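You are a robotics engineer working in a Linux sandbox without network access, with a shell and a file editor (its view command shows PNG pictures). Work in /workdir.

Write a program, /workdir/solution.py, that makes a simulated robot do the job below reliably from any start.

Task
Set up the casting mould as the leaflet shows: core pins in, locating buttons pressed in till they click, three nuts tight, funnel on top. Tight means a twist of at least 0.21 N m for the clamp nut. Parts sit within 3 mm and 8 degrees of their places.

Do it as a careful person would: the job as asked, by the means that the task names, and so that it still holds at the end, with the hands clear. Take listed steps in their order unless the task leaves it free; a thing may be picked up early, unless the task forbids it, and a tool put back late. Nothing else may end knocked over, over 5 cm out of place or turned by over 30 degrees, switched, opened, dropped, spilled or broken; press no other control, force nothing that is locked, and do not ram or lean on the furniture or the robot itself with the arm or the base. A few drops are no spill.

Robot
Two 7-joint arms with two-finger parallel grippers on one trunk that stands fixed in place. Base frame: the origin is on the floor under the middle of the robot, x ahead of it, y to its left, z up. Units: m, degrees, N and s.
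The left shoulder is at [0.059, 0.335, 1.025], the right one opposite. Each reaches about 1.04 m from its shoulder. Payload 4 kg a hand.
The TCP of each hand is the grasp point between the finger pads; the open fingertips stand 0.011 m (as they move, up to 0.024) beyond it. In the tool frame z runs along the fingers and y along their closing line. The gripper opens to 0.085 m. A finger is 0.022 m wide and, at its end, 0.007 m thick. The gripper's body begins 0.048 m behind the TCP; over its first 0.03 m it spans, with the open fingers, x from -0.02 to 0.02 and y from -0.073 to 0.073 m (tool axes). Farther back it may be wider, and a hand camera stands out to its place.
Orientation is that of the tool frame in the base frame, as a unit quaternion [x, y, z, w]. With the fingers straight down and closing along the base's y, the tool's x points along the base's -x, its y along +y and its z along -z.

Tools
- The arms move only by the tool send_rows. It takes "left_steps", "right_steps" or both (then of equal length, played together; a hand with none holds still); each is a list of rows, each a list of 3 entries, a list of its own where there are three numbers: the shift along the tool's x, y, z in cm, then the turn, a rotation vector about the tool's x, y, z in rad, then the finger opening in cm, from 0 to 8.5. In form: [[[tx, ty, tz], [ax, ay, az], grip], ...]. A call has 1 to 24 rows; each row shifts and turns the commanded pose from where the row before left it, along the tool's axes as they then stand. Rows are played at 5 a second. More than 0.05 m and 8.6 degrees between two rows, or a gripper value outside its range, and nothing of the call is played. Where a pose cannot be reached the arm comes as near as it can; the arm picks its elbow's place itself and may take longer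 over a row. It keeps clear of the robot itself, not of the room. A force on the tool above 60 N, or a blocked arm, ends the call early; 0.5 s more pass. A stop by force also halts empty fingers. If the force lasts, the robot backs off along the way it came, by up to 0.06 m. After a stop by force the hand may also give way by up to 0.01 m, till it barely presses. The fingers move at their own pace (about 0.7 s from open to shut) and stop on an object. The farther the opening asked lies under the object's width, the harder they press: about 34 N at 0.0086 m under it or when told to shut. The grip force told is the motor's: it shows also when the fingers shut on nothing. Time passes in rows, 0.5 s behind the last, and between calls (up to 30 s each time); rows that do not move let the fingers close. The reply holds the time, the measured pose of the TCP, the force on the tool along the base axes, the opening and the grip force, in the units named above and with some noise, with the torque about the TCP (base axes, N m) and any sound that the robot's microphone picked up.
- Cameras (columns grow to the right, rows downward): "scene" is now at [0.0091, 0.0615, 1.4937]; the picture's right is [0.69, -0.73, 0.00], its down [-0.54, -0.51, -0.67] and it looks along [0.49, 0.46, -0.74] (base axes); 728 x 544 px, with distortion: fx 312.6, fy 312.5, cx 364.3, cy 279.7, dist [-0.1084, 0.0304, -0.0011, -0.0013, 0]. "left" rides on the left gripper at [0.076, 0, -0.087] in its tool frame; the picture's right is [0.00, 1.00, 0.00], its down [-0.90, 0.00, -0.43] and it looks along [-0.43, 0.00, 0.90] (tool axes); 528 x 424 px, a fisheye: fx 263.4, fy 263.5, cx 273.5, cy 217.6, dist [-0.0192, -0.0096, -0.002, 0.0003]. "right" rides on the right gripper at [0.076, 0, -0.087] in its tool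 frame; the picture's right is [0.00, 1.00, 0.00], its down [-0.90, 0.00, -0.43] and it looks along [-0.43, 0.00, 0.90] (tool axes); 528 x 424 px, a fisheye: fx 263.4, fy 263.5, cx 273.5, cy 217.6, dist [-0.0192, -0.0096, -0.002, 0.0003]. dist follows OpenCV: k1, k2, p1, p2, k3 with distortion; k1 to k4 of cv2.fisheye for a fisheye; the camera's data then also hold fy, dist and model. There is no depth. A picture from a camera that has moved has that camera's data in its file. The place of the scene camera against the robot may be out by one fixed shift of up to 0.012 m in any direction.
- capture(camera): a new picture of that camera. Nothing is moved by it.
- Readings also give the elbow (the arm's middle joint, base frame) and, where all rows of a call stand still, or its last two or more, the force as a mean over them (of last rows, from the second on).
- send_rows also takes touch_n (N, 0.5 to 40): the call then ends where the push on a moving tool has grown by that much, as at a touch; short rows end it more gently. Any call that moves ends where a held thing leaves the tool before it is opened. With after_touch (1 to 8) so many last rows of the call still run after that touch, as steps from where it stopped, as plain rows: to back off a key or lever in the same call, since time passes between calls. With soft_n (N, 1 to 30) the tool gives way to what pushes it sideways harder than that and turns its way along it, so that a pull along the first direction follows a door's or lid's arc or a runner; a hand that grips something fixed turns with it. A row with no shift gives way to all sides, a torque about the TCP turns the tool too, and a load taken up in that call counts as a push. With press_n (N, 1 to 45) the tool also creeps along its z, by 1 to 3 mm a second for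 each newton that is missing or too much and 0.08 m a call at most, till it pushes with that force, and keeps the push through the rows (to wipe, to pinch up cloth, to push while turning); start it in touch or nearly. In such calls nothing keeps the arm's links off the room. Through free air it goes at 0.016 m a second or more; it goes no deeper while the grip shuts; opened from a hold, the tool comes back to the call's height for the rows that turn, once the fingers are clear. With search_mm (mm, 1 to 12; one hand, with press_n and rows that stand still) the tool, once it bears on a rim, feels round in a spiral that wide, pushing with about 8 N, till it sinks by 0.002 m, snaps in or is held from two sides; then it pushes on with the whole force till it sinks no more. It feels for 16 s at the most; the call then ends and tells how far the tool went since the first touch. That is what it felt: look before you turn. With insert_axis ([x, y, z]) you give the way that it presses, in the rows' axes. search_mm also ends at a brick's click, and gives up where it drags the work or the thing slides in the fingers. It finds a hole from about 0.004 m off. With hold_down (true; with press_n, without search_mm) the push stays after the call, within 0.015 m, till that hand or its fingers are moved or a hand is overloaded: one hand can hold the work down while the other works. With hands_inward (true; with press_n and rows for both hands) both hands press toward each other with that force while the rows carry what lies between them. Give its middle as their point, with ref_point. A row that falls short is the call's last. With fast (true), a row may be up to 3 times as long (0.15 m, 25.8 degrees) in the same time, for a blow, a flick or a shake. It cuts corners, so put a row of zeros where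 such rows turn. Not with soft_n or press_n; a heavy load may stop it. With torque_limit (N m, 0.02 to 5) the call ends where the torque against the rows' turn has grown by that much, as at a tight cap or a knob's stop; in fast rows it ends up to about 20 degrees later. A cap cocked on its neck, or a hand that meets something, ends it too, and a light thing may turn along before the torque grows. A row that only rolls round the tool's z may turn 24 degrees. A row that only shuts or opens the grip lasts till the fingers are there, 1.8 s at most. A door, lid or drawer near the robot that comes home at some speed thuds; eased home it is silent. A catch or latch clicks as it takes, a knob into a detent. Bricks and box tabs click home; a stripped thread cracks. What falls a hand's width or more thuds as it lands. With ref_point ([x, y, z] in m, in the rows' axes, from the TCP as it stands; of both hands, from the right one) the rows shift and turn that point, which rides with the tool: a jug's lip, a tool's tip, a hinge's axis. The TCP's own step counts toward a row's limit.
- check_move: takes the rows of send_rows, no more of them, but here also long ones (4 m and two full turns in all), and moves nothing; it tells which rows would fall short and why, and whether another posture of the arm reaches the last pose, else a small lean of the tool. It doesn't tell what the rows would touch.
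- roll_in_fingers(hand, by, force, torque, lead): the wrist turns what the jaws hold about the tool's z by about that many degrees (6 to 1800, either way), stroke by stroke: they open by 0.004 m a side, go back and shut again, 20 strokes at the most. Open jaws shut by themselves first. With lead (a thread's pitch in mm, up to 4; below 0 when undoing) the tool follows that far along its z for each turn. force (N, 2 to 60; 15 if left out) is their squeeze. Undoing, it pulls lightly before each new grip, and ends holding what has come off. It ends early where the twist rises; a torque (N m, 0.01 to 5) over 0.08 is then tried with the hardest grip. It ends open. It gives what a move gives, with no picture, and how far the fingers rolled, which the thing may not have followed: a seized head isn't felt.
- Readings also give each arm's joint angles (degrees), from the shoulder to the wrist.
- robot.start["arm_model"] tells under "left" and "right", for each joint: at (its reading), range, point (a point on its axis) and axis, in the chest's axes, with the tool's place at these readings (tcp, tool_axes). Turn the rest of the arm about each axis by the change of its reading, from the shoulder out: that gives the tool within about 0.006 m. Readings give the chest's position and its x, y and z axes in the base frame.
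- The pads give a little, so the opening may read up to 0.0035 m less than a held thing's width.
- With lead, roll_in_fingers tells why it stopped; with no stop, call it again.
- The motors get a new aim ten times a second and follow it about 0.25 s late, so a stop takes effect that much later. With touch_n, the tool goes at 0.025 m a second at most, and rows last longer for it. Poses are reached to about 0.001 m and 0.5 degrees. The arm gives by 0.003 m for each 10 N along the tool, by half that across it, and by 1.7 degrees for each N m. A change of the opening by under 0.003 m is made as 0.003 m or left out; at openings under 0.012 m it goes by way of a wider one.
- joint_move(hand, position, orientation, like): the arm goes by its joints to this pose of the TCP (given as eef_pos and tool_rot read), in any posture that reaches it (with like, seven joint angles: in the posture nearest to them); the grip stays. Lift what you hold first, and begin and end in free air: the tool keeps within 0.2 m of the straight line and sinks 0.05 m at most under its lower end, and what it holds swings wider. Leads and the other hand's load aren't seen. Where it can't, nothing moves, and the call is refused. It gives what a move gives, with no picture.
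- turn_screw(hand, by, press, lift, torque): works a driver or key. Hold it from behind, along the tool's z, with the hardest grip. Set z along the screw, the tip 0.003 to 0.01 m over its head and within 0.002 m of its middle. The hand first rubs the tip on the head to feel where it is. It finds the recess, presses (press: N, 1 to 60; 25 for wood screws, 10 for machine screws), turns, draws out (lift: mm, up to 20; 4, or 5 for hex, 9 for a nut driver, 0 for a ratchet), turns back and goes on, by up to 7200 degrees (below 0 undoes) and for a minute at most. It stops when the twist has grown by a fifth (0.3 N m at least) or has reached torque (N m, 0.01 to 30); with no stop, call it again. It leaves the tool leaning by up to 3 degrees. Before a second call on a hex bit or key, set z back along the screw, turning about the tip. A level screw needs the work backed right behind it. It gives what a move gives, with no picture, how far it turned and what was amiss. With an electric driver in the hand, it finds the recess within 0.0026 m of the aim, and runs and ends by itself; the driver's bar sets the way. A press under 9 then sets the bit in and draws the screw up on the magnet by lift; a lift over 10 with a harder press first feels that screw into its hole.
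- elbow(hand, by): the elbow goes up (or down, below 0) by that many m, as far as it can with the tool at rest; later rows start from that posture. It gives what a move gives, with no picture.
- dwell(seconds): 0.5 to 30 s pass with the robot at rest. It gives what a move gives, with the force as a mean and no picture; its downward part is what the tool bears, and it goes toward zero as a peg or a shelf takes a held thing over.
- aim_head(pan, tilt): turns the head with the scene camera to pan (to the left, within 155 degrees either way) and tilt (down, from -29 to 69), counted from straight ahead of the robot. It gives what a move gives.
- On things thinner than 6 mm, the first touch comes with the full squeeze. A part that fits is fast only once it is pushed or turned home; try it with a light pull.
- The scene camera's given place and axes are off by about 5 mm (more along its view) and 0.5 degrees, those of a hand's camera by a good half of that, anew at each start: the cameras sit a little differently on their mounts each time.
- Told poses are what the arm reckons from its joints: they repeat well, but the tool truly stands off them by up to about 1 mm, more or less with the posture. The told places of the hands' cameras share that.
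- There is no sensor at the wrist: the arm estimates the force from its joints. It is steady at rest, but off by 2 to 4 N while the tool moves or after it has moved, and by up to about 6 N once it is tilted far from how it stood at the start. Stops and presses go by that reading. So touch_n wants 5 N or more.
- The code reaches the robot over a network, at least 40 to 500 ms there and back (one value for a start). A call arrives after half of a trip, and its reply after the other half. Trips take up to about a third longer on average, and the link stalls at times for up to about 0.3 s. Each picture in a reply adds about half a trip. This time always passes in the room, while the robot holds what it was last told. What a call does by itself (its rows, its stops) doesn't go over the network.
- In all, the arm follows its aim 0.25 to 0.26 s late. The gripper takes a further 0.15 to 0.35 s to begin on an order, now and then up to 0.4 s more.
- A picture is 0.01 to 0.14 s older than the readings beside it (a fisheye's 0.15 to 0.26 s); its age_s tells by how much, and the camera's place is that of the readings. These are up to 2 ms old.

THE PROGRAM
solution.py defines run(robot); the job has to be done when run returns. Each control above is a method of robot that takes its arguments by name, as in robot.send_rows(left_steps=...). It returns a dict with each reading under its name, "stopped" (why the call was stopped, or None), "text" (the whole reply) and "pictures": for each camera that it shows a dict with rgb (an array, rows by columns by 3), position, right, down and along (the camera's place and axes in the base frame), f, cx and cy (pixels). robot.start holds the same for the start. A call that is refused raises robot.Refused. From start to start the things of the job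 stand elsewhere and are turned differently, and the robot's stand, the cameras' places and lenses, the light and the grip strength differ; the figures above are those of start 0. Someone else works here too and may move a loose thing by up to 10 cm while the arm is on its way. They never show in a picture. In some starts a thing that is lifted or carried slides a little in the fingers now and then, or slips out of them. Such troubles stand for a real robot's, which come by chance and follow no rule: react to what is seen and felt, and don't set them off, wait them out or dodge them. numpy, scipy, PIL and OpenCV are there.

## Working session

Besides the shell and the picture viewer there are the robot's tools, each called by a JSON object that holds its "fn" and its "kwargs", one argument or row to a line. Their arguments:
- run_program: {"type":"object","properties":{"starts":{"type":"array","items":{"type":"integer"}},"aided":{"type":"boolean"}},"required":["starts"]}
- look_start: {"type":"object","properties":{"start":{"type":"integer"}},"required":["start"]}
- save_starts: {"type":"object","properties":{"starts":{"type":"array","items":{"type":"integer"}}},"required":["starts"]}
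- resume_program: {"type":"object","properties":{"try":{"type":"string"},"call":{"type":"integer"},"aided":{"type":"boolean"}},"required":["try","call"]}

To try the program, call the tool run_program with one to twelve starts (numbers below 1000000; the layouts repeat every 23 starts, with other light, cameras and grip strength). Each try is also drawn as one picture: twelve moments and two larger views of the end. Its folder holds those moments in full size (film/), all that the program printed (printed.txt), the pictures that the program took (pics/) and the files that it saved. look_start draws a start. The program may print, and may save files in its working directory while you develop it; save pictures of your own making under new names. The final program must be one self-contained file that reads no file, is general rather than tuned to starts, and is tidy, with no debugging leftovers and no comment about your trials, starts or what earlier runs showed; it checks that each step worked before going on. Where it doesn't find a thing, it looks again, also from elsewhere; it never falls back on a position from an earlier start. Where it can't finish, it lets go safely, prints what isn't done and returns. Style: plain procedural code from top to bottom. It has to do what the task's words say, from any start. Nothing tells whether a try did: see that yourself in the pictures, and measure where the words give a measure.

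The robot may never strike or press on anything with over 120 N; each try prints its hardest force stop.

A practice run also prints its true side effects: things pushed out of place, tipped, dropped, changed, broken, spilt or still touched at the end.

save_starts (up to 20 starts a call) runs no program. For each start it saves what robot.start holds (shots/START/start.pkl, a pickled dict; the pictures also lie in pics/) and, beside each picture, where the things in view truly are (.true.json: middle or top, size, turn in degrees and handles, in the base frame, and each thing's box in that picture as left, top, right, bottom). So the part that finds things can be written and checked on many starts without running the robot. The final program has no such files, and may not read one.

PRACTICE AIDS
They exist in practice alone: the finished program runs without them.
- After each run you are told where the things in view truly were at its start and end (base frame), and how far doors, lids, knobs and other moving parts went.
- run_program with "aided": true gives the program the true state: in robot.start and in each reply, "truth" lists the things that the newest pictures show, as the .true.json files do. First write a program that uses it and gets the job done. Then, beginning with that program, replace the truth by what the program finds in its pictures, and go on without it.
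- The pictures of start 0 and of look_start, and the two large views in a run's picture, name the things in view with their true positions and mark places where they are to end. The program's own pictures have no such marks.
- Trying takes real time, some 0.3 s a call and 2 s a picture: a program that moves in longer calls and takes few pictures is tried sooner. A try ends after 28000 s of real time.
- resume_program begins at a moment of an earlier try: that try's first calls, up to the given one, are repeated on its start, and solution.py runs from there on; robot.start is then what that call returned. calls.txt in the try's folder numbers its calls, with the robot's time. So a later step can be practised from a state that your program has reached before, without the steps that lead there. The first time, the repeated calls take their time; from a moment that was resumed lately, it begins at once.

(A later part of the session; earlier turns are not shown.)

```bash
cd /workdir && cat src/70_find* src/75_look*
```

```text
# ---------------------------------------------------------------- finding things

def ramp(value, low, high):
    return np.clip((value - low) / (high - low), 0, 1)


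def colour_likeness(kind, colours):
    """How much each pixel has the part's colour, from 0 to 1."""
    red, green, blue = np.moveaxis(np.maximum(colours, 0.02), -1, 0)
    light, warmth, yellowness = (red + green + blue) / 3, 1 - green / red, 1 - blue / green
    if kind == "lower":
        return ramp(warmth, 0.35, 0.48)
    if kind == "upper":
        return ramp(light, 0.6, 0.45) * ramp(np.maximum(abs(warmth), abs(yellowness)), 0.35, 0.25)
    if kind == "plate":
        return ramp(1 - red / blue, 0.3, 0.5)
    if kind == "rack":
        return ramp(warmth, 0.1, 0.17) * ramp(warmth, 0.44, 0.36) * ramp(yellowness, 0.12, 0.22) * ramp(yellowness, 0.62, 0.5)
    if kind == "funnel":
        return ramp(yellowness, 0.04, 0.09) * ramp(yellowness, 0.38, 0.28) * ramp(warmth, 0.16, 0.1)
    if kind in ("nut", "pin"):
        return ramp(yellowness, 0.38, 0.55) * ramp(warmth, 0.5, 0.4)
    return ramp(np.maximum(abs(warmth), abs(yellowness)), 0.2, 0.12) * ramp(light, 0.55, 0.7)


def solids_of(thing):
    """Upright solids that enclose the part."""
    form, at, z = thing.shape, thing.position, thing.position[2]
    if lying(thing):
        centres = at + np.outer([0.25, 0.7], form.height * thing.axes[:, 2])
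        return [post(centre, form.radius, centre[2] + form.radius) for centre in centres]
    if thing.kind == "table":
        return [post(at, form.radius, z + TABLE_TOP)] + [post(stud, 0.0045, z + STUD_TOP) for stud in stud_places(thing)]
    if thing.kind == "rack":
        return [block(at, yaw_of(thing), 0.066, 0.036, z + RACK_TOP)]
    if thing.kind == "plate":
        return ([post(at + 0.0246 * heading(a), 0.0066, z + PLATE) for a in range(0, 360, 20)]
                + [block(at + 0.05 * heading(a), a, 0.025, 0.011, z + PLATE) for a in yaw_of(thing) + THIRDS])
    return [post(at, form.radius, middle(thing)[2] + form.height / 2)]


def stud_places(table):
    return table.position + STUD_CIRCLE * heading(yaw_of(table) + THIRDS)


def solids_among(things):
    return [solid for thing in things for solid in solids_of(thing)]


def floors():
    """The levels that a part can rest on, each with the things whose tops form it; first the bench."""
    hosts = [thing for thing in W.things if thing.shape.period and thing.kind != "table"]
    return [(W.top, None)] + [(host.position[2] + host.shape.height, host) for host in hosts]


def over(host, points, margin):
    """Which points lie over the host, or over the bench if there is none, or no more than margin beside it."""
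    if host is None:
        return on_bench(points, -margin)
    return distances(points.reshape(-1, 3) * [1, 1, 0], solids_of(host)).reshape(points.shape[:-1]) < margin


def uncovered(view, things, floor):
    """The pixels that show neither the hand nor a thing that stands higher than the floor."""
    free = view.usable.copy()
    out = heading(np.arange(0, 360, 15))
    for x, y, yaw, length, breadth, radius, top in solids_among(things):
        if top > floor + 0.002:
            rim = (np.sign(out) * [length, breadth, 0] + (radius + 0.002) * out) @ turn_z(yaw).T + [x, y, 0]
            pixels = project(view, np.vstack([rim + floor * UP, rim + (top + 0.001) * UP]))
            cv2.fillConvexPoly(free, cv2.convexHull(pixels.round().astype(np.int32)), 0)
    return free


def local_mean(values, weights, kernel):
    total = cv2.filter2D(weights.astype(np.float32), -1, kernel, borderType=cv2.BORDER_CONSTANT)
    inside = cv2.filter2D((values * weights).astype(np.float32), -1, kernel, borderType=cv2.BORDER_CONSTANT)
    return inside / np.maximum(total, 0.3 * kernel.sum())


def ring_kernel(inner, outer, step):
    offsets = step * np.arange(-int(outer / step), int(outer / step) + 1)
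    radius = np.hypot(offsets, offsets[:, None])
    return ((radius >= inner) & (radius <= outer)).astype(np.float32)


def bend(image, step):
    """The three second derivatives of an image at the scale of a button's highlight."""
    down, right = np.gradient(blur(image, 0.0022 / step))
    return np.array([np.gradient(right, axis=1), *np.gradient(down)]) * (0.0022 / step) ** 2


def likeness_map(kind, views, grid, step, known, floor):
    """How much the part's look is seen around each cell of the grid.

    A button is told by its highlight, the table by its lack of grain, everything else by its colour.
    """
    total, count = 0.0, np.zeros(grid.shape[:2])
    for view in views:
        pixels = project(view, grid)
        colours = sample(view.rgb, pixels, cv2.INTER_CUBIC)
        shown = sample(uncovered(view, known, floor), pixels, cv2.INTER_NEAREST) > 0
        shown &= cv2.erode(sample(view.usable, pixels, cv2.INTER_NEAREST), np.ones((9, 9))) > 0
        likeness = colour_likeness(kind, blur(colours, 0.7))
        if kind == "button":
            likeness = bend(np.log(np.maximum(colours.min(2), 0.5)), step)
        elif kind == "table" and (shown & on_bench(grid)).any():
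            light = np.log(np.maximum(colours.mean(2), 0.05))
            detail = np.abs(blur(light, 0.001 / step) - blur(light * shown, 0.004 / step) / (blur(shown, 0.004 / step) + 1e-3))
            detail = blur(detail * shown, 0.004 / step) / (blur(shown, 0.004 / step) + 0.01)
            likeness *= ramp(detail / (np.median(detail[shown & on_bench(grid)]) + 1e-6), 0.9, 0.5)
        weight = shown * (0.3 / np.linalg.norm(grid - eye(view)[0], axis=2)) ** 4
        total, count = total + likeness * weight, count + weight
    if kind == "button":
        xx, yy, xy = total / (count + 0.2)
        return -4 * (xx + yy) - 5.6 * np.hypot((xx - yy) / 2, xy)
    likeness, shown = total / np.maximum(count, 1e-6), count > 0
    inner, outer = {"plate": (0.019, 0.029), "rack": (0, 0.06), "funnel": (0, 0.025), "pin": (0, 0.005),
                    "nut": (0, 0.014)}.get(kind, (0, 0.075))
    inside = local_mean(likeness, shown, ring_kernel(inner, outer, step))
    around = local_mean(likeness, shown, ring_kernel(outer + 0.006, outer + 0.014, step))
    return inside - 0.5 * around - (kind == "plate") * local_mean(likeness, shown, ring_kernel(0, 0.012, step))


def candidates(kind, views, centre, reach, known, count):
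    """The likeliest places for a part of the kind within reach of the centre, each with its likeness."""
    form, found = SHAPES[kind], []
    step = 0.002 if form.radius > 0.02 else 0.0012
    level = {"pin": 0.011, "button": 0.007, "funnel": 0.035}.get(kind, form.height)
    for floor, host in floors()[:1] if form.period else floors():
        spot, half = (centre, reach) if host is None else (host.position, host.shape.radius)
        grid = level_grid(spot, floor + level, half + form.radius + 0.02, step)
        likeness = likeness_map(kind, views, grid, step, known, floor)
        likeness[~over(host, grid, 0.002) | (np.linalg.norm(grid[..., :2] - centre[:2], axis=2) > reach)] = 0
        for _ in range(count):
            cell = np.unravel_index(likeness.argmax(), likeness.shape)
            found.append((grid[cell] - level * UP, float(likeness[cell])))
            likeness[np.linalg.norm(grid - grid[cell], axis=2) < max(1.8 * form.radius, 0.016)] = 0
    return sorted(found, key=lambda item: -item[1])[:count]


def resting_poses(thing, known):
    """The ways in which the part can rest at about its place, each with the turns worth trying."""
    form, place = thing.shape, middle(thing)
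    if form.period:
        level = part(thing.kind, np.r_[place[:2], thing.position[2] if thing.seated else W.top], turn_z(yaw_of(thing)))
        return [(level, np.arange(-form.period / 2, form.period / 2, 3))]
    poses = []
    for floor, host in floors():
        if host is None or over(host, place, 0.005):
            spot = np.r_[place[:2], floor]
            poses.append((part(thing.kind, spot), (0,)))
            if small(thing):
                if host:
                    poses.append((part(thing.kind, spot - SUNK[thing.kind] * UP), (0,)))
                beside = known and host is None and distances(spot[None], solids_among(known))[0] < 0.012
                for pitch in (0, -28, 28) if beside else (0,):
                    axes = turn_y(90 + pitch)
                    centre = spot + (form.radius + 0.0001 * abs(pitch)) * UP
                    poses.append((part(thing.kind, centre - axes[:, 2] * form.height / 2, axes), range(0, 360, 10)))
    return poses


def fit(thing, views, reach, known):
    """Fits a part at rest to the pictures, from a rough place. Its lead tells by how much other poses fit worse."""
    form, hiding = thing.shape, solids_among(known)
    step = max(reach / 12, 0.0006 if small(thing) else 0.001)
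    trials = [search(pose, views, reach, step, (turn,), hiding) for pose, turns in resting_poses(thing, known) for turn in turns]
    for trial in trials:
        trial.score -= 0.04 * propped(trial)
    best = max(trials, key=lambda trial: trial.score)
    rivals = [trial.score for trial in trials if trial.axes[:, 2] @ best.axes[:, 2] < 0.5]
    found = refine(best, views, freedom_at_rest(best), hiding)
    found.lead = best.score - max(rivals + [0])
    return found


def propped(thing):
    return 0.1 < abs(thing.axes[2, 2]) < 0.9


def freedom_at_rest(thing):
    if propped(thing):
        return [0.003, 0.003, 0.002, 8, 8, 8]
    return [0.004, 0.004, 0, 0, 0, 8 * (lying(thing) or thing.shape.period > 0)]


def convincing(thing):
    return thing.score > (0.25 if thing.shape.sign == 0 else 0.35)


def spot_parts(kind, views, centre, reach, known):
    """The parts of the kind that the pictures seem to show within reach of the centre, the likeliest first."""
    found = []
    count = {"button": 9, "pin": 5, "nut": 4}.get(kind, 1)
    for place, likeness in candidates(kind, views, centre, reach, known, count):
        if likeness > 0.35:
            nearest = sorted(views, key=lambda view: np.linalg.norm(eye(view)[0] - place))
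            thing = part(kind, place)
            showing = [view for view in nearest if outline(thing, view).share > 0.5][:3 if small(thing) else 6]
            thing = fit(thing, showing, 0.012 if thing.shape.radius > 0.02 else 0.006, known)
            thing.likeness = thing.score + 0.12 * likeness
            if thing.score > 0.15:
                found.append(thing)
    found.sort(key=lambda thing: -thing.likeness)
    return [thing for k, thing in enumerate(found) if all(gap(middle(thing), middle(other)) > 0.01 for other in found[:k])]


def on_bench(points, margin=0.0):
    """Which points lie over the open part of the bench top, at least margin from its edge and the leaflet."""
    if W.bench is None:
        return np.ones(points.shape[:-1], bool)
    local = (points - W.bench.centre) @ turn_z(W.bench.yaw)
    inside = (np.abs(local[..., :2]) < W.bench.half - margin).all(-1)
    left, right, foot = W.bench.leaflet
    return inside & ~((local[..., 0] > left - margin) & (local[..., 0] < right + margin) & (local[..., 1] > foot - margin))


def find_leaflet(views, yaw):
    """The middle of the leaflet's foot, a long bright edge on the far side that runs the way the rack does."""
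    step = 0.002
    grid = level_grid([0, 0], 0, 0.62, step) @ turn_z(yaw).T + np.r_[W.middle[:2], W.top]
    total, count = np.zeros((2, *grid.shape[:2]))
    for view in views:
        colours, shown = from_above(view, grid)
        light = np.log(np.maximum(blur(colours.min(2), 1), 0.7))
        shown = np.roll(shown, -2, 0) & np.roll(shown, 2, 0)
        total, count = total + shown * np.tanh((np.roll(light, -2, 0) - np.roll(light, 2, 0)) / 0.25), count + shown
    edge = cv2.blur((total / np.maximum(count, 1) - 0.1 * (count > 0)).astype(np.float32), (int(LEAFLET_WIDTH / step), 3))
    edge[:len(edge) // 2] = 0
    if edge.max() < 0.2:
        raise Trouble("the leaflet is not seen")
    return grid[np.unravel_index(edge.argmax(), edge.shape)]


def find_bench(views, foot, yaw):
    """The bench top's rectangle, from where the views agree on its grain."""
    step = 0.0015
    grid = level_grid(W.middle, W.top, 0.62, step)
    slopes, count = np.zeros((2, *grid.shape[:2]), np.float32), np.zeros(grid.shape[:2], np.float32)
    agree, pairs = np.zeros((3, *grid.shape[:2]), np.float32), count.copy()
    for view in views:
        pattern, plain = grain(view, grid, step)
        slope = np.array(np.gradient(pattern)) * plain
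        agree += [slope[0] * slopes[0], slope[1] * slopes[1], (slope[0] * slopes[1] + slope[1] * slopes[0]) / 2]
        pairs, slopes, count = pairs + count * plain, slopes + slope, count + plain
    xx, yy, xy = [blur(term, 5) / (blur(pairs, 5) + 0.2) for term in agree]
    mean, spread = (xx + yy) / 2, np.hypot((xx - yy) / 2, xy)
    speckled = mean - spread
    typical = np.percentile(speckled[np.linalg.norm(grid - W.middle, axis=2) < 0.2], 80)
    granite = (speckled > 0.12 * typical) & (speckled > 0.2 * mean) & (pairs > 0)
    granite = cv2.morphologyEx(granite.astype(np.uint8), cv2.MORPH_OPEN, ring_kernel(0, 0.008, step).astype(np.uint8))
    joined = largest(cv2.dilate(granite, ring_kernel(0, 0.03, step).astype(np.uint8))) & (granite > 0)
    low, high = np.percentile(grid[joined] @ turn_z(yaw), [0.1, 99.9], axis=0)
    high[1] = max(high[1], foot @ heading(yaw + 90) + LEAFLET_DEPTH)
    centre = turn_z(yaw) @ (low + high) / 2
    along, back, _ = (foot - centre) @ turn_z(yaw)
    W.bench = Record(centre=centre, yaw=yaw, half=(high - low)[:2] / 2,
                     leaflet=(along - LEAFLET_WIDTH / 2, along + LEAFLET_WIDTH / 2, back))


def largest(mask):
    count, labels, stats, _ = cv2.connectedComponentsWithStats(mask.astype(np.uint8))
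    if count < 2:
        raise Trouble("the bench or the leaflet is not seen")
    return labels == 1 + stats[1:, cv2.CC_STAT_AREA].argmax()


def furniture():
    """The bench, the leaning leaflet, and a wall taken to stand behind each edge that faces away from the robot."""
    if W.bench is None:
        return [block(W.middle, 0, 3, 3, W.top + LEAFLET_HEIGHT)]
    bench, axes = W.bench, turn_z(W.bench.yaw)
    solids = [block(W.middle, 0, 3, 3, W.top)]
    left, right, foot = bench.leaflet
    for k in range(12):
        depth = 0.2 - LEAFLET_DEPTH * k / 12
        centre = bench.centre + axes @ [(left + right) / 2, foot + 0.2 - depth / 2, 0]
        solids.append(block(centre, bench.yaw, (right - left) / 2, depth / 2, W.top + LEAFLET_HEIGHT * (k + 1) / 12))
    for side in range(4):
        out, reach = heading(bench.yaw + 90 * side), bench.half[side % 2]
        if bench.centre @ out + reach > 0:
            solids.append(block(bench.centre + (reach + 0.525) * out, bench.yaw + 90 * side, 0.5, 2, 3))
    return solids


def solids(*skip):
    """All that the hands must keep clear of; until the parts are found, a layer as high as the studs."""
    unknown = [] if W.things else [block(W.middle, 0, 3, 3, W.top + STUD_TOP)]
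    return furniture() + unknown + solids_among(others(*skip))


def red_disc(view):
    """Rough place of the lower mould half from its look and its known size, or None."""
    colours = blur(view.rgb, 1)
    colours = colours / np.median(colours[(view.usable > 0) & (np.ptp(colours, axis=2) < 0.3 * colours.max(2))], axis=0)
    red = (colour_likeness("lower", colours) > 0.5) & (view.usable > 0) & (colours[..., 0] > 0.3)
    red = cv2.morphologyEx(red.astype(np.uint8), cv2.MORPH_CLOSE, np.ones((5, 5)))
    if red.sum() < 400:
        return None
    rim = cv2.convexHull(cv2.findNonZero(largest(red).astype(np.uint8)))[:, 0]
    if cv2.contourArea(rim) < 400 or not cv2.erode(view.usable, np.ones((5, 5)))[rim[:, 1], rim[:, 0]].all():
        return None
    camera = eye(view)[0]
    spots = on_level(view, rim.astype(float), camera[2] - 1) - camera
    centre, sides, _ = cv2.minAreaRect(spots[:, :2].astype(np.float32))
    across = np.ptp(spots @ heading(bearing(centre) + 90))
    if min(sides) < 0.7 * max(sides):
        return None
    return camera + np.r_[centre, -1] * 2 * SHAPES["lower"].radius / across - HALF / 2 * UP


# ---------------------------------------------------------------- looking

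CAMERA = np.array([0.076, 0.0, -0.087])


def balls_of(hand):
    arm = W.arms[hand]
    balls = hand_balls(min(arm.opening, WIDE) if arm.held is None else width(hand))
    return balls if arm.held is None else np.vstack([balls, arm.held.balls])


def travel(hand, goal):
    """Takes the hand to the pose by a clear way, after the other hand has made room."""
    for other in HANDS:
        if other != hand and gap(measured(other)[0], rest_pose(other)) > 0.05:
            go(other, rest_pose(other))
    go(hand, goal)


def go(hand, goal):
    goal = unwound(hand, goal)
    way = find_way(hand, where(hand), goal, balls_of(hand), solids())
    if way is None:
        raise Trouble("no clear way for the %s hand" % hand)
    stopped = follow(hand, way)
    if stopped or effort(where(hand), goal) > 0.012:
        raise Trouble("the %s hand did not get there: %s" % (hand, stopped or "it fell short"))


def in_sight(pose, target, around):
    camera = pose[:3] + tool_axes(pose) @ CAMERA
    return distances(np.linspace(target, camera, 40)[2:], around).min() > 0.004


def look_poses(hand, target, spot, around, hiding, tilts, prefer):
    """Clear poses that have the target at this spot of the tool frame, the handiest first."""
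    here, balls, options = where(hand), balls_of(hand), []
    for yaw, tilt in product(range(0, 360, 15), tilts):
        pose = np.r_[0, 0, 0, yaw, tilt].astype(float)
        pose = unwound(hand, shifted(pose, target - tool_axes(pose) @ spot))
        strain = posture(hand, pose).strain
        if strain < 0.98:
            options.append((effort(here, pose) + 0.006 * abs(tilt) + max(strain - 0.85, 0) + prefer(pose), pose))
    return (pose for _, pose in sorted(options, key=lambda option: option[0])
            if clearance(hand, pose, balls, around) > 0.012 and in_sight(pose, target, hiding))


def look(hand, target, spot, hiding, earlier=(), tilts=(0, 15, 30, 45, -20)):
    """A picture with the target at about that spot of the tool frame, from another side than the earlier ones."""
    def prefer(pose):
        sight = unit(pose[:3] + tool_axes(pose) @ CAMERA - target)
        return sum(2 * max(0, 0.55 - np.linalg.norm(sight - unit(eye(view)[0] - target))) for view in earlier)

    for farther in (0, 0.015, 0.035, 0.07, 0.14):
        for pose in islice(look_poses(hand, target, spot + farther * UP, solids(), hiding, tilts, prefer), 3):
            if find_way(hand, where(hand), pose, balls_of(hand), solids()):
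                travel(hand, pose)
                return balance(capture(hand))
    raise Trouble("the %s hand cannot get a look" % hand)


def look_at(hand, thing, earlier=()):
    """A picture in which the part is as large as can be."""
    hiding = solids(thing, *[other for other in W.things if other.astray or (other.seated and thing.seated)])
    if small(thing):
        return look(hand, middle(thing) + 0.004 * UP, np.array([0.083, 0, -0.012]), hiding, earlier, (30, 20, 40, 0))
    spot = np.array([0.045, 0, 0.115] if thing.shape.period else [0.04, 0, 0.055])
    return look(hand, middle(thing) + 0.012 * UP, spot, hiding, earlier)


def look_around(place):
    """Two pictures from well above that show all around the place."""
    views = []
    for _ in range(2):
        views.append(look(nearest_hand(place), np.r_[place[:2], W.top + 0.02], np.array([0.05, 0, 0.15]), furniture(), views))
    return views


def nearest_hand(place):
    return min(W.hands, key=lambda hand: gap(W.arms[hand].shoulder, place))


def scan():
    """Pictures of every stretch of the bench, from other sides than in the scan before."""
    bench, views = W.bench, []
    cells = np.array([[x * (1 if y else -1), y, 0] for y in (-1, 0, 1) for x in (-1, 0, 1)]) * np.r_[bench.half - 0.09, 0]
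    spots = [spot for spot in cells @ turn_z(bench.yaw).T + bench.centre if on_bench(spot)]
    for hand, spot in product(W.hands[::-1], spots):
        if gap(W.arms[hand].shoulder, spot) < 0.08 + gap(W.arms[nearest_hand(spot)].shoulder, spot):
            with suppress(Trouble):
                views.append(look(hand, spot + 0.01 * UP, np.array([0.04, 0, 0.17]), furniture(), W.scanned))
    W.scanned = views
    return views


def overview(hand):
    """Pictures of the whole bench from above the leaflet's height."""
    shoulder = W.arms[hand].shoulder
    ahead, side = bearing(W.middle - shoulder), 1 if hand == "right" else -1
    poses = []
    for turn, tilt, back in ((35, 25, 0), (90, 10, 0.05), (270, 10, 0.05), (325, 25, 0)):
        place = shoulder + (np.clip(gap(W.middle, shoulder), 0.42, 0.5) - back) * heading(ahead)
        poses.append(unwound(hand, np.r_[place[:2], W.top + LEAFLET_HEIGHT + 0.055, ahead + side * turn, tilt]))
    views = []
    for pose in poses if effort(where(hand), poses[0]) < effort(where(hand), poses[-1]) else poses[::-1]:
        travel(hand, pose)
        views.append(capture(hand))
    return views


def find_station():
    """Where the job stands, by the red mould half as the head camera sees it."""
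    pan, tilt = W.robot.start["head pan, tilt"]
    for turn, nod in ((0, 0), (30, 0), (-30, 0), (0, -15), (70, 0), (-70, 0), (110, 0), (-110, 0)):
        call("aim_head", pan=float(np.clip(pan + turn, -150, 150)), tilt=tilt + nod)
        place = red_disc(make_view(W.robot.capture(camera="scene")["pictures"]["scene"]))
        if place is not None and 0.5 < place[2] < 1.1 and gap(place, [0, 0]) < 1.1:
            return place
    raise Trouble("the mould is not in sight")


def find_rack(views):
    found = spot_parts("rack", views, W.middle, 0.35, [])
    if not found:
        raise Trouble("the rack is not seen")
    return found[0]


def take_stock(views):
    """Finds all the loose parts anew; guesses beyond the number needed are kept as spares."""
    W.things, W.spares = mould() + those("rack"), []
    for kind in ("lower", "upper", "plate", "table", "funnel", "nut", "pin", "button"):
        wanted = STEPS.get(kind, 1) - len(those(kind))
        found = spot_parts(kind, views, W.bench.centre, 0.45, W.things) if wanted else []
        W.things, W.spares = W.things + found[:wanted], W.spares + found[wanted:]


def confirm(thing):
    """Fixes the place of a part by close pictures and lists it among the things. Tells whether it is there."""
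    hand, views = nearest_hand(thing.position), []
    W.things.append(thing)
    with suppress(Trouble):
        for _ in range(3):
            views.append(look_at(hand, thing, views))
            if len(views) > small(thing):
                found = fit(thing, views, 0.006 if small(thing) else 0.012, others(thing))
                if convincing(found) and (found.lead > 0.06 or len(views) == 3):
                    update(thing, found)
                    return True
                if len(views) == 2 and not convincing(found):
                    break
    W.things = others(thing)
    return False


def seek(thing):
    """The part, or one like it near where it was last known to be, with its place freshly fixed; or None."""
    if not thing.astray:
        W.things = others(thing)
        if confirm(thing):
            return thing
    views = look_around(thing.position)
    W.things = others(thing)
    return next(filter(confirm, spot_parts(thing.kind, views, thing.position, 0.14, W.things)[:2]), None)


def fetch(kind):
    """A loose part of the kind whose place is exactly known."""
    loose = [thing for thing in those(kind) if not thing.seated]
    for thing in sorted(loose, key=lambda thing: (not thing.astray, thing.failures, -thing.score)):
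        found = seek(thing)
        if found:
            return found
    for spare in [spare for spare in W.spares if spare.kind == kind]:
        W.spares = [other for other in W.spares if other is not spare]
        if confirm(spare):
            return spare
    take_stock(scan())
    raise Trouble("no loose %s was where it had been seen" % kind)


def update(thing, fitted):
    """Gives the thing its new place; the parts of the mould move as one."""
    turn, origin = fitted.axes @ thing.axes.T, thing.position
    for member in mould() if thing.seated else [thing]:
        member.position, member.axes = fitted.position + turn @ (member.position - origin), turn @ member.axes
    thing.score = fitted.score
```

```bash
cd /workdir && cat src/80_plan* src/85_handle*
```

```text
# ---------------------------------------------------------------- planning a pick and place

PAD = 0.011  # half the width of a finger
HOVER = 0.035
# The lowest and the highest level that the pads take, the radius of the hole for one finger, the outer radius.
GRIPS = {"lower": (0.006, HALF, 0.0175, 0.075), "upper": (0.004, HALF, 0.0175, 0.075),
         "plate": (0.0015, PLATE, 0.0182, 0.031), "funnel": (0.024, 0.046, 0, 0.027), "nut": (0.003, 0.014, 0, 0.015),
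         "pin": (0.0115, 0.0185, 0, 0.006), "button": (0.0095, 0.016, 0, 0.0065)}
TILTS = (0, 10, -10, 20, -20, 30, -30, 40, -40, -50, -60)


def seat_of(kind, index=0):
    """A part of that kind as it sits in the finished mould."""
    table = the("table")
    circle, first = {"pin": (PIN_CIRCLE, 60), "button": (BUTTON_CIRCLE, 0), "nut": (STUD_CIRCLE, 0)}.get(kind, (0, 0))
    level = {"lower": 0, "plate": 2 * HALF, "nut": 2 * HALF + PLATE, "funnel": 2 * HALF + PLATE}.get(kind, HALF)
    place = circle * heading(yaw_of(table) + first + 120 * index) + (TABLE_TOP + level - SUNK.get(kind, 0)) * UP
    seat = part(kind, table.position + place, table.axes)
    seat.seated = True
    return seat


def guide_length(seat):
    """How far above its seat a part meets its hole or the studs."""
    return SUNK.get(seat.kind) or W.top + STUD_TOP - seat.position[2]


def with_tip_at(tip, yaw, tilt, opening):
    pose = np.r_[tip, yaw, tilt]
    return shifted(pose, -tip_reach(opening) * tool_axes(pose)[:, 2])


def grasp_upright(thing, turn, tilt, side, along):
    """The hand's pose on an upright part, and the part's width there.

    A ring is taken by its wall on that side of its hole, or the plate by an arm that far along.
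    """
    low, high, hole, radius = GRIPS[thing.kind]
    if along:
        hole, radius = 0, 0.011
    yaw, sine, cosine = turn + yaw_of(thing) * (thing.shape.period > 0), np.sin(np.radians(abs(tilt))), np.cos(np.radians(tilt))
    level = low + PAD * sine
    ahead = ((high - level) * sine / cosine + PAD / cosine - PAD * cosine) / 2
    inner = np.sqrt(max(hole ** 2 - (ahead + PAD * cosine) ** 2, 0)) if hole else -radius
    offset = turn_z(yaw) @ [along + np.sign(tilt) * ahead, side * (radius + inner) / 2, level]
    return with_tip_at(thing.position + offset, yaw, tilt, radius - inner), radius - inner


def grasp_lying(thing, turn, tilt, side, along):
    """Like grasp_upright, for a lying pin or button; turn counts from the way its shank points.

    With side set, the fingers lean towards the shank and leave its end free to stand on.
    """
    form, yaw = thing.shape, turn + bearing(-thing.axes[:, 2])
    sine, cosine = np.sin(np.radians(abs(tilt))), np.cos(np.radians(tilt))
    if side:
        along = np.sign(tilt) * (form.height / 2 - 0.0018 - PAD * cosine)
    skew = abs(np.sin(np.radians(turn)))
    breadth = 2 * form.radius + (form.height - 2 * form.radius) * np.sqrt(skew)
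    tip = np.r_[middle(thing)[:2], underside(thing) + 0.001 + PAD * sine] + along * heading(yaw)
    return with_tip_at(tip, yaw, tilt, breadth), breadth


def grasp(thing, choice):
    return (grasp_lying if lying(thing) else grasp_upright)(thing, *choice)


def body_balls(thing):
    """The part as balls [x, y, z, radius] in its own frame."""
    form = thing.shape
    if small(thing):
        return np.array([[0, 0, 0.004, 0.004], [0, 0, 0.012, form.radius], [0, 0, form.height - 0.0065, form.radius]])
    size = min(form.height / 2, 0.012)
    return np.array([[*(r * heading(a))[:2], z, size] for z in {size, form.height - size}
                     for r in np.arange(form.radius - size, 0, -2.5 * size)
                     for a in np.linspace(0, 360, int(3.5 * r / size) + 3, endpoint=False)])


def underside(thing):
    balls = body_balls(thing)
    return thing.position[2] + (balls[:, :3] @ thing.axes[2] - balls[:, 3]).min()


def in_hand(thing, position, axes):
    """The part as it lies in the frame of a tool at that place."""
    held = Record(thing=thing, position=(thing.position - position) @ axes, axes=axes.T @ thing.axes)
    balls = body_balls(thing)
    held.balls = np.c_[balls[:, :3] @ held.axes.T + held.position, balls[:, 3]]
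    return held


def as_held(held, position, axes):
    """A copy of the held part where a tool at that place has it."""
    thing = moved(held.thing, 0)
    thing.position, thing.axes = position + axes @ held.position, axes @ held.axes
    return thing


def upright_pose(held, place, yaw, part_yaw=None):
    """The hand's pose, at about that yaw, that has the held part upright at the place."""
    pose = np.r_[0, 0, 0, yaw, np.degrees(np.arctan2(-held.axes[0, 2], -held.axes[2, 2]))]
    if part_yaw is not None:
        pose[3] += wrap(part_yaw - bearing(tool_axes(pose) @ held.axes[:, 0]), 120)
    return shifted(pose, place - tool_axes(pose) @ held.position)


def seating_pose(held, seat, yaw):
    return upright_pose(held, seat.position, yaw, yaw_of(seat) if seat.shape.period else None)


def laying_pose(grip, place, yaw):
    """The hand's pose that lays a part on the bench at the place just as it lay before."""
    pose = np.r_[0, 0, 0, yaw, grip.pose[4]]
    thing = as_held(grip.held, pose[:3], tool_axes(pose))
    return shifted(pose, place - np.r_[middle(thing)[:2], underside(thing)])


def rating(hand, pose, opening, rise, around):
    """How awkward it is to come down from rise above to the pose with that opening; inf if it cannot be done."""
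    strain = posture(hand, pose).strain
    if strain < 0.98:
        strain = max(strain, posture(hand, shifted(pose, rise * UP)).strain)
    if strain >= 0.98:
        return np.inf
    balls = hand_balls(opening)
    over_bench = ((balls[48:, :3] @ tool_axes(pose)[2] + pose[2]) - balls[48:, 3]).min() - W.top
    room = clearance(hand, pose, balls, around)
    if room < 0.0005 or over_bench < 0.003:
        return np.inf
    return 4 * max(strain - 0.88, 0) + 100 * max(0.006 - room, 0) + 10 * max(0.025 - room, 0)


def choices(thing):
    """The grasps worth trying on the part, as (turn, tilt, side, along), each with how much worse it holds."""
    if lying(thing):
        leans = () if propped(thing) else (20, 25, 30, 60, 70)
        return ([((turn, lean * sign, 1, 0), 0.005 * abs(lean - 30)) for turn, sign in ((0, 1), (180, -1)) for lean in leans]
                + [((turn, tilt, 0, along), 0.02 * abs(tilt) + 0.015 * abs(wrap(turn, 180)) + 100 * abs(along))
                   for turn in range(0, 360, 15) for tilt in (0, 15, -15, -30, -45) for along in (0, -0.006, 0.006)])
    if not thing.shape.period:
        return [((turn, tilt, 0, 0), 0.02 * abs(tilt)) for turn in range(0, 360, 15) for tilt in TILTS]
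    skews = (0,) if thing.kind == "plate" else (0, -10, 10, -20, 20)
    found = [((third + 60 + skew - 90 * side, tilt, side, 0), 0.02 * abs(tilt) + 0.002 * abs(skew))
             for third, skew, side, tilt in product(THIRDS, skews, (-1, 1), TILTS)]
    if thing.kind == "plate":
        found += [((third + turn, tilt, 0, along), 0.6 + 0.02 * abs(tilt))
                  for third, (turn, along), tilt in product(THIRDS, ((0, 0.045), (180, -0.045)), TILTS)]
    return found


def grips(thing):
    """All the grips that a hand can take on the part, the handiest first; after a failure, some are left out."""
    around, found = solids(thing, *beneath(thing))[1:], []
    for (choice, cost), hand in product(choices(thing), W.hands):
        grip = Record(hand=hand, choice=choice)
        grip.pose, grip.width = grasp(thing, choice)
        grip.opening = min(grip.width + (0.01 if small(thing) else 0.014), WIDE)
        grip.cost = cost + rating(hand, grip.pose, grip.opening, HOVER, around) + 0.3 * thing.failures * W.chance.random()
        if np.isfinite(grip.cost):
            grip.held = in_hand(thing, grip.pose[:3], tool_axes(grip.pose))
            found.append(grip)
    return sorted(found, key=lambda grip: grip.cost)


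def beneath(thing):
    """The things that the part rests on or in."""
    level = underside(thing) + SUNK.get(thing.kind, 0) * (not lying(thing))
    return [host for host in others(thing) if host.shape.period and host.kind != "table" and thing.position[2] > W.top + 0.003
            and over(host, middle(thing), 0.003) and host.position[2] + host.shape.height < level + 0.002]


def cheapest(goal, usable, targets, cost_of):
    """The cheapest move of all grips and their (place, yaw) targets, trying no more grips than needed; or None."""
    best = Record(cost=np.inf)
    for grip in usable:
        for place, yaw in targets(grip) if grip.cost < best.cost else ():
            cost = grip.cost + cost_of(grip, place, yaw)
            if cost < best.cost:
                best = Record(goal=goal, grip=grip, place=place, yaw=yaw, cost=cost)
    return best if np.isfinite(best.cost) else None


def around_seat(seat, *skip):
    """What a hand at the seat must keep clear of: all but the rings below it and the stud that it sits on."""
    studs_beside = [post(stud, 0.0045, W.top + STUD_TOP) for stud in stud_places(the("table")) if gap(stud, seat.position) > 0.01]
    return solids(*skip, *[thing for thing in mould() if thing.shape.period]) + studs_beside


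def plan_to_seat(thing, seat, usable):
    around, rated = around_seat(seat, thing), {}

    def cost_of(grip, place, yaw):
        turn, *rest = grip.choice
        key = (grip.hand, yaw, turn % 120 if seat.shape.period else 0, *rest)
        if key not in rated:
            rated[key] = rating(grip.hand, seating_pose(grip.held, seat, yaw), grip.opening, guide_length(seat) + 0.02, around)
        return rated[key]

    targets = [(seat.position, yaw) for yaw in range(0, 360, seat.shape.period or 15)]
    limit = 20 if thing.kind == "button" else 40
    return cheapest("seat", [grip for grip in usable if abs(grip.pose[4]) <= limit], lambda grip: targets, cost_of)


def free_spots(thing, hand):
    """Roomy and handy places on the bench for the part, well apart, each with its cost."""
    spots = level_grid(W.bench.centre, W.top, 0.45, 0.015).reshape(-1, 3)
    spots = spots[on_bench(spots, max(thing.shape.radius, 0.035))]
    room = distances(spots, solids()[1:]) - thing.shape.radius
    far = [np.linalg.norm((spots - W.arms[h].shoulder)[:, :2], axis=1) for h in (nearest_hand(the("table").position), hand)]
    edge = sum(~on_bench(spots, margin) for margin in (0.05, 0.065, 0.08))
    cost = (15 * np.maximum(0.045 - room, 0) + 15 * np.maximum(far[0] - 0.62, 0) + 2 * np.maximum(far[1] - 0.62, 0)
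            + 0.15 * edge + 0.3 * np.linalg.norm(spots - thing.position, axis=1))
    cost[room < 0.006] = np.inf
    found = {}
    while len(found) < 14 and np.isfinite(cost.min()):
        spot = spots[cost.argmin()]
        found[tuple(spot)] = cost.min()
        cost[np.linalg.norm(spots - spot, axis=1) < 0.035] = np.inf
    return found


def plan_to_bench(goal, thing, usable):
    """The best way to "stand" or "lay" the part where it is handier, or None."""
    around, rated = solids(thing)[1:], {}
    spots = {hand: free_spots(thing, hand) for hand in W.hands}

    def cost_of(grip, place, yaw):
        turn, *rest = grip.choice
        key = (grip.hand, place, yaw, turn * lying(thing), *rest)
        if key not in rated:
            pose = upright_pose(grip.held, place, yaw) if goal == "stand" else laying_pose(grip, place, yaw)
            rated[key] = spots[grip.hand][place] + rating(grip.hand, pose, grip.opening, HOVER, around)
            if goal == "lay" and np.isfinite(rated[key]):
                laid = as_held(grip.held, pose[:3], tool_axes(pose))
                next_grasp = grasp_lying(laid, 0, 30, 1, 0)[0]
                rated[key] += min(2, rating(nearest_hand(the("table").position), next_grasp, 0.023, HOVER, around))
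        return rated[key]

    return cheapest(goal, usable, lambda grip: product(spots[grip.hand], range(0, 360, 20)), cost_of)


def plan(thing, seat):
    """The next move of the part: to its seat if that can be done, else upright or at least into the open; or None."""
    usable = grips(thing)
    if not lying(thing):
        return plan_to_seat(thing, seat, usable) or plan_to_bench("stand", thing, usable)
    return (plan_to_bench("stand", thing, [grip for grip in usable if grip.choice[2]])
            or plan_to_bench("lay", thing, [grip for grip in usable if not grip.choice[2]][:12]))


# ---------------------------------------------------------------- picking and placing

def carried(hand):
    """The held part, moved to where the hand now has it."""
    held = W.arms[hand].held
    update(held.thing, as_held(held, *measured(hand)))
    return held.thing


def look_in_hand(hand):
    """Sees whether the part has slid or turned in the fingers, and how it lies there now."""
    view, thing, frame = balance(capture(hand)), carried(hand), turn_z(where(hand)[3])
    trials = {(sag, pitch): search(moved(thing, -0.001 * sag * UP, np.radians(pitch) * frame[:, 1]), [view], 0.0004, 0.0004)
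              for sag in range(-4, 9) for pitch in range(-12, 13, 3)}
    best = max(trials, key=lambda key: trials[key].score - 0.003 * abs(key[0]) - 0.003 * abs(key[1]))
    ring = thing.shape.period > 0
    found = refine(trials[best], [view], [0.0005, 0.0003, 0.001, 0.3 * ring, 2 if ring else 0.5, ring], frame=frame)
    note("slid", found, trials[0, 0])
    if convincing(found) and found.score > trials[0, 0].score + 0.06:
        update(thing, found)
        W.arms[hand].held = in_hand(thing, *measured(hand))
    return view


def rise(hand, by=HOVER):
    follow(hand, [shifted(where(hand), by * UP)], pace=0.012)


def pick(thing, grip):
    """Takes the part and lifts it a little."""
    hand, arm, hiding = grip.hand, W.arms[grip.hand], solids_among(others(thing))
    arm.opening = grip.opening
    travel(hand, shifted(grip.pose, HOVER * UP))
    view = balance(capture(hand))
    found = search(thing, [view], 0.002, 0.0005, solids=hiding)
    found = refine(found, [view], [0.002, 0.002, 0, 0, 0, 2 * (thing.shape.period > 0)], hiding)
    note("hover", found, thing)
    if not convincing(found):
        raise Trouble("the %s is no longer where it was" % thing.kind)
    update(thing, found)
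    pose = unwound(hand, grasp(thing, grip.choice)[0])
    if follow(hand, [shifted(pose, 0.02 * UP), pose], pace=0.005, touch_n=8):
        raise Trouble("the fingers met something on their way down to the %s" % thing.kind)
    settle(hand, pose)
    set_opening(hand, 0)
    if not grip.width - (0.012 if lying(thing) else 0.005) < width(hand) < grip.width + 0.004 or width(hand) < 0.005:
        set_opening(hand, grip.opening)
        raise Trouble("the fingers did not get the %s" % thing.kind)
    freedom = [0.001, 0.0005, 0, 0, 0, 2 * (thing.shape.period > 0)]
    found = refine(thing, [balance(capture(hand))], freedom, hiding, turn_z(pose[3]))
    note("hand", found, thing)
    update(thing, found)
    arm.held, arm.grip, grip.pose, W.things = in_hand(thing, *measured(hand)), grip, pose, others(thing)
    rise(hand, 0.02)


def let_go(hand):
    arm, thing = W.arms[hand], carried(hand)
    set_opening(hand, arm.grip.opening)
    arm.held = None
    W.things.append(thing)
    rise(hand)


def set_down(hand, pose):
    """Lowers the held part onto what is under it at that pose of the hand, and lets go."""
    pose = unwound(hand, pose)
    travel(hand, shifted(pose, 0.02 * UP))
    follow(hand, [shifted(pose, 0.003 * UP), shifted(pose, -0.0005 * UP)], pace=0.003, touch_n=8)
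    let_go(hand)


def move_on_bench(thing, move):
    pick(thing, move.grip)
    hand = move.grip.hand
    if move.goal == "stand":
        set_down(hand, upright_pose(W.arms[hand].held, move.place, move.yaw))
    else:
        set_down(hand, laying_pose(move.grip, move.place, move.yaw))


def make_room(thing):
    """Moves aside the loose part that is nearest to one that no hand can get at."""
    near = [(distances(middle(thing)[None] * [1, 1, 0], solids_of(other))[0], k) for k, other in enumerate(W.things)
            if other is not thing and other.kind in STEPS and not other.seated]
    for distance, k in sorted(near)[:1]:
        other = seek(W.things[k]) if distance < 0.04 else None
        move = other and plan_to_bench("lay" if lying(other) else "stand", other, grips(other))
        if move:
            return move_on_bench(other, move)
    raise Trouble("no hand can take the %s" % thing.kind)


def host_of(seat):
    """The part of the mould whose holes or studs the seat belongs to."""
    return the({"pin": "lower", "button": "lower", "funnel": "plate"}.get(seat.kind, "table"))


def refit_mould(host, views):
    """Corrects the mould's place by what the pictures show of one of its parts. Tells whether that was there."""
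    hiding = solids_among(others(host, the("table")))
    found = refine(search(host, views, 0.002, 0.0005, solids=hiding), views, [0.002, 0.002, 0, 0, 0, 1], hiding)
    note("mould", found, host)
    if convincing(found):
        update(host, found)
    return convincing(found)


def find_mould(host):
    """Fixes the place of the mould by two close pictures; if it is not there, looks around for it first."""
    hand = nearest_hand(host.position)
    for _ in range(2):
        views = [look_at(hand, host)]
        views.append(look_at(hand, host, views))
        if refit_mould(host, views):
            return
        top, views = [thing for thing in mould() if thing.shape.period][-1], look_around(host.position)
        shifts = level_grid([0.02, 0.02], 0, 0.1, 0.04).reshape(-1, 3)
        found = max((fit(moved(top, shift), views, 0.022, []) for shift in shifts), key=lambda trial: trial.score)
        if convincing(found):
            update(top, found)
    raise Trouble("the mould is not found")


def lower_onto(hand, seat, yaw, height):
    """Brings the held part down from that height over the seat till it bears. Tells how high it then stands."""
    ring = seat.shape.period > 0
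    pose = unwound(hand, seating_pose(W.arms[hand].held, seat, yaw))
    settle(hand, shifted(pose, height * UP))
    note("over", carried(hand), seat)
    follow(hand, [shifted(pose, -0.008 * UP)], pace=0.003 if ring else 0.002, touch_n=15 if ring else 7)
    note("down", carried(hand).position[2] - seat.position[2])
    return carried(hand).position[2] - seat.position[2]


def insert(hand, kind, index, yaw):
    """Lowers the held part into its seat.

    Where it lands on an edge it is tried a little to one side; a ring that cocks on the studs is set level again.
    """
    seat = seat_of(kind, index)
    guide, ring = guide_length(seat), seat.shape.period > 0
    travel(hand, shifted(seating_pose(W.arms[hand].held, seat, yaw), (guide + 0.012) * UP))
    nudges = [(0, 0, 0), (0, 0, 0), (1, 0, 0), (-1, 0, 0), (0, 1, 0), (0, -1, 0)] + [(0, 0, 1), (0, 0, -1)] * ring
    for ahead, aside, turn in nudges:
        view = look_in_hand(hand)
        if not ring and not refit_mould(host_of(seat), [view]):
            raise Trouble("the mould is not where it was")
        seat = moved(seat_of(kind, index), turn_z(yaw) @ [0.0012 * ahead, 0.0012 * aside, 0], 0.016 * turn * UP)
        height = lower_onto(hand, seat, yaw, guide + 0.004)
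        for _ in range(6):
            if ring and 0.003 < height < guide - 0.006:
                look_in_hand(hand)
                thing = carried(hand)
                below = part(kind, np.r_[middle(thing)[:2], seat.position[2]], turn_z(yaw_of(thing)))
                height = lower_onto(hand, below, yaw, height + 0.002)
        if height < {"nut": 0.012}.get(kind, 0.004):
            return
        follow(hand, [shifted(where(hand), (guide + 0.012 - height) * UP)], pace=0.006)
    raise Trouble("the %s does not go in" % kind)


def put_in(thing, index, move):
    hand, seat = move.grip.hand, seat_of(thing.kind, index)
    if thing.shape.period:
        travel(hand, shifted(seating_pose(move.grip.held, seat, move.yaw), (guide_length(seat) + 0.025) * UP))
        if not refit_mould(host_of(seat), [balance(capture(hand))]):
            raise Trouble("the mould is not where it was")
    pick(thing, move.grip)
    W.seat_tried = True
    insert(hand, thing.kind, index, move.yaw)
    if thing.kind == "button" and "snap" not in W.sounds:
        follow(hand, [shifted(where(hand), -0.012 * UP)], pace=0.002, touch_n=12)
    let_go(hand)
    thing.astray = True


def sits_in(seat):
    """Whether a picture shows the part in the seat; a nut may still stand higher on its thread."""
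    hand, views = nearest_hand(seat.position), []
    hiding = solids_of(the("lower")) if small(seat) else ()
    W.things.append(seat)
    try:
        for _ in range(2):
            views.append(look_at(hand, seat, views))
            trials = [search(moved(seat, lift * UP), views, 0.001, 0.0005, solids=hiding) for lift in np.arange(-0.002, 0.012, 0.001)]
            found = max(trials, key=lambda trial: trial.score)
            note("sits", found, seat)
            if convincing(found) and found.position[2] - seat.position[2] < (0.011 if seat.kind == "nut" else 0.0035):
                return True
        return False
    finally:
        W.things = others(seat)


def from_above_pose(seat, level, opening):
    """A hand and its pose with the fingers straight down and their tips at that level over the seat."""
    around = around_seat(seat, *[thing for thing in mould() if gap(thing.position, seat.position) < 0.005])
    poses = [(hand, unwound(hand, with_tip_at(seat.position + level * UP, yaw, 0, opening)))
             for hand in W.hands for yaw in range(0, 360, 15)]
    return min(poses, key=lambda item: rating(*item, opening, HOVER, around) + 0.3 * effort(where(item[0]), item[1]))


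def press_home(button):
    """Presses the button with the shut fingertips till it clicks."""
    hand, pose = from_above_pose(button, button.shape.height, 0)
    W.arms[hand].opening = 0
    for force in (15, 25, 35):
        travel(hand, shifted(pose, 0.012 * UP))
        follow(hand, [shifted(pose, -0.03 * UP)], pace=0.002, touch_n=force)
        follow(hand, [shifted(pose, 0.02 * UP)], pace=0.01)
        if "snap" in W.sounds:
            return
    raise Trouble("the button does not click")


def tighten(nut):
    """Runs the nut down its thread till the wrist feels the twist; a lesser one is asked if the fingers slip."""
    opening = 0.044
    hand, pose = from_above_pose(nut, 0.005, opening)
    W.arms[hand].opening = opening
    travel(hand, shifted(pose, HOVER * UP))
    for torque in (0.3, 0.3, 0.3, 0.3, 0.3, 0.27, 0.25):
        settle(hand, pose)
        reply = call("roll_in_fingers", hand=hand, by=720, force=15, torque=torque, lead=1.25)
        note("roll", reply)
        W.arms[hand].command = measured(hand)
        if "twist at the wrist rose" in reply["text"]:
            return rise(hand)
    raise Trouble("the nut does not get tight")
```

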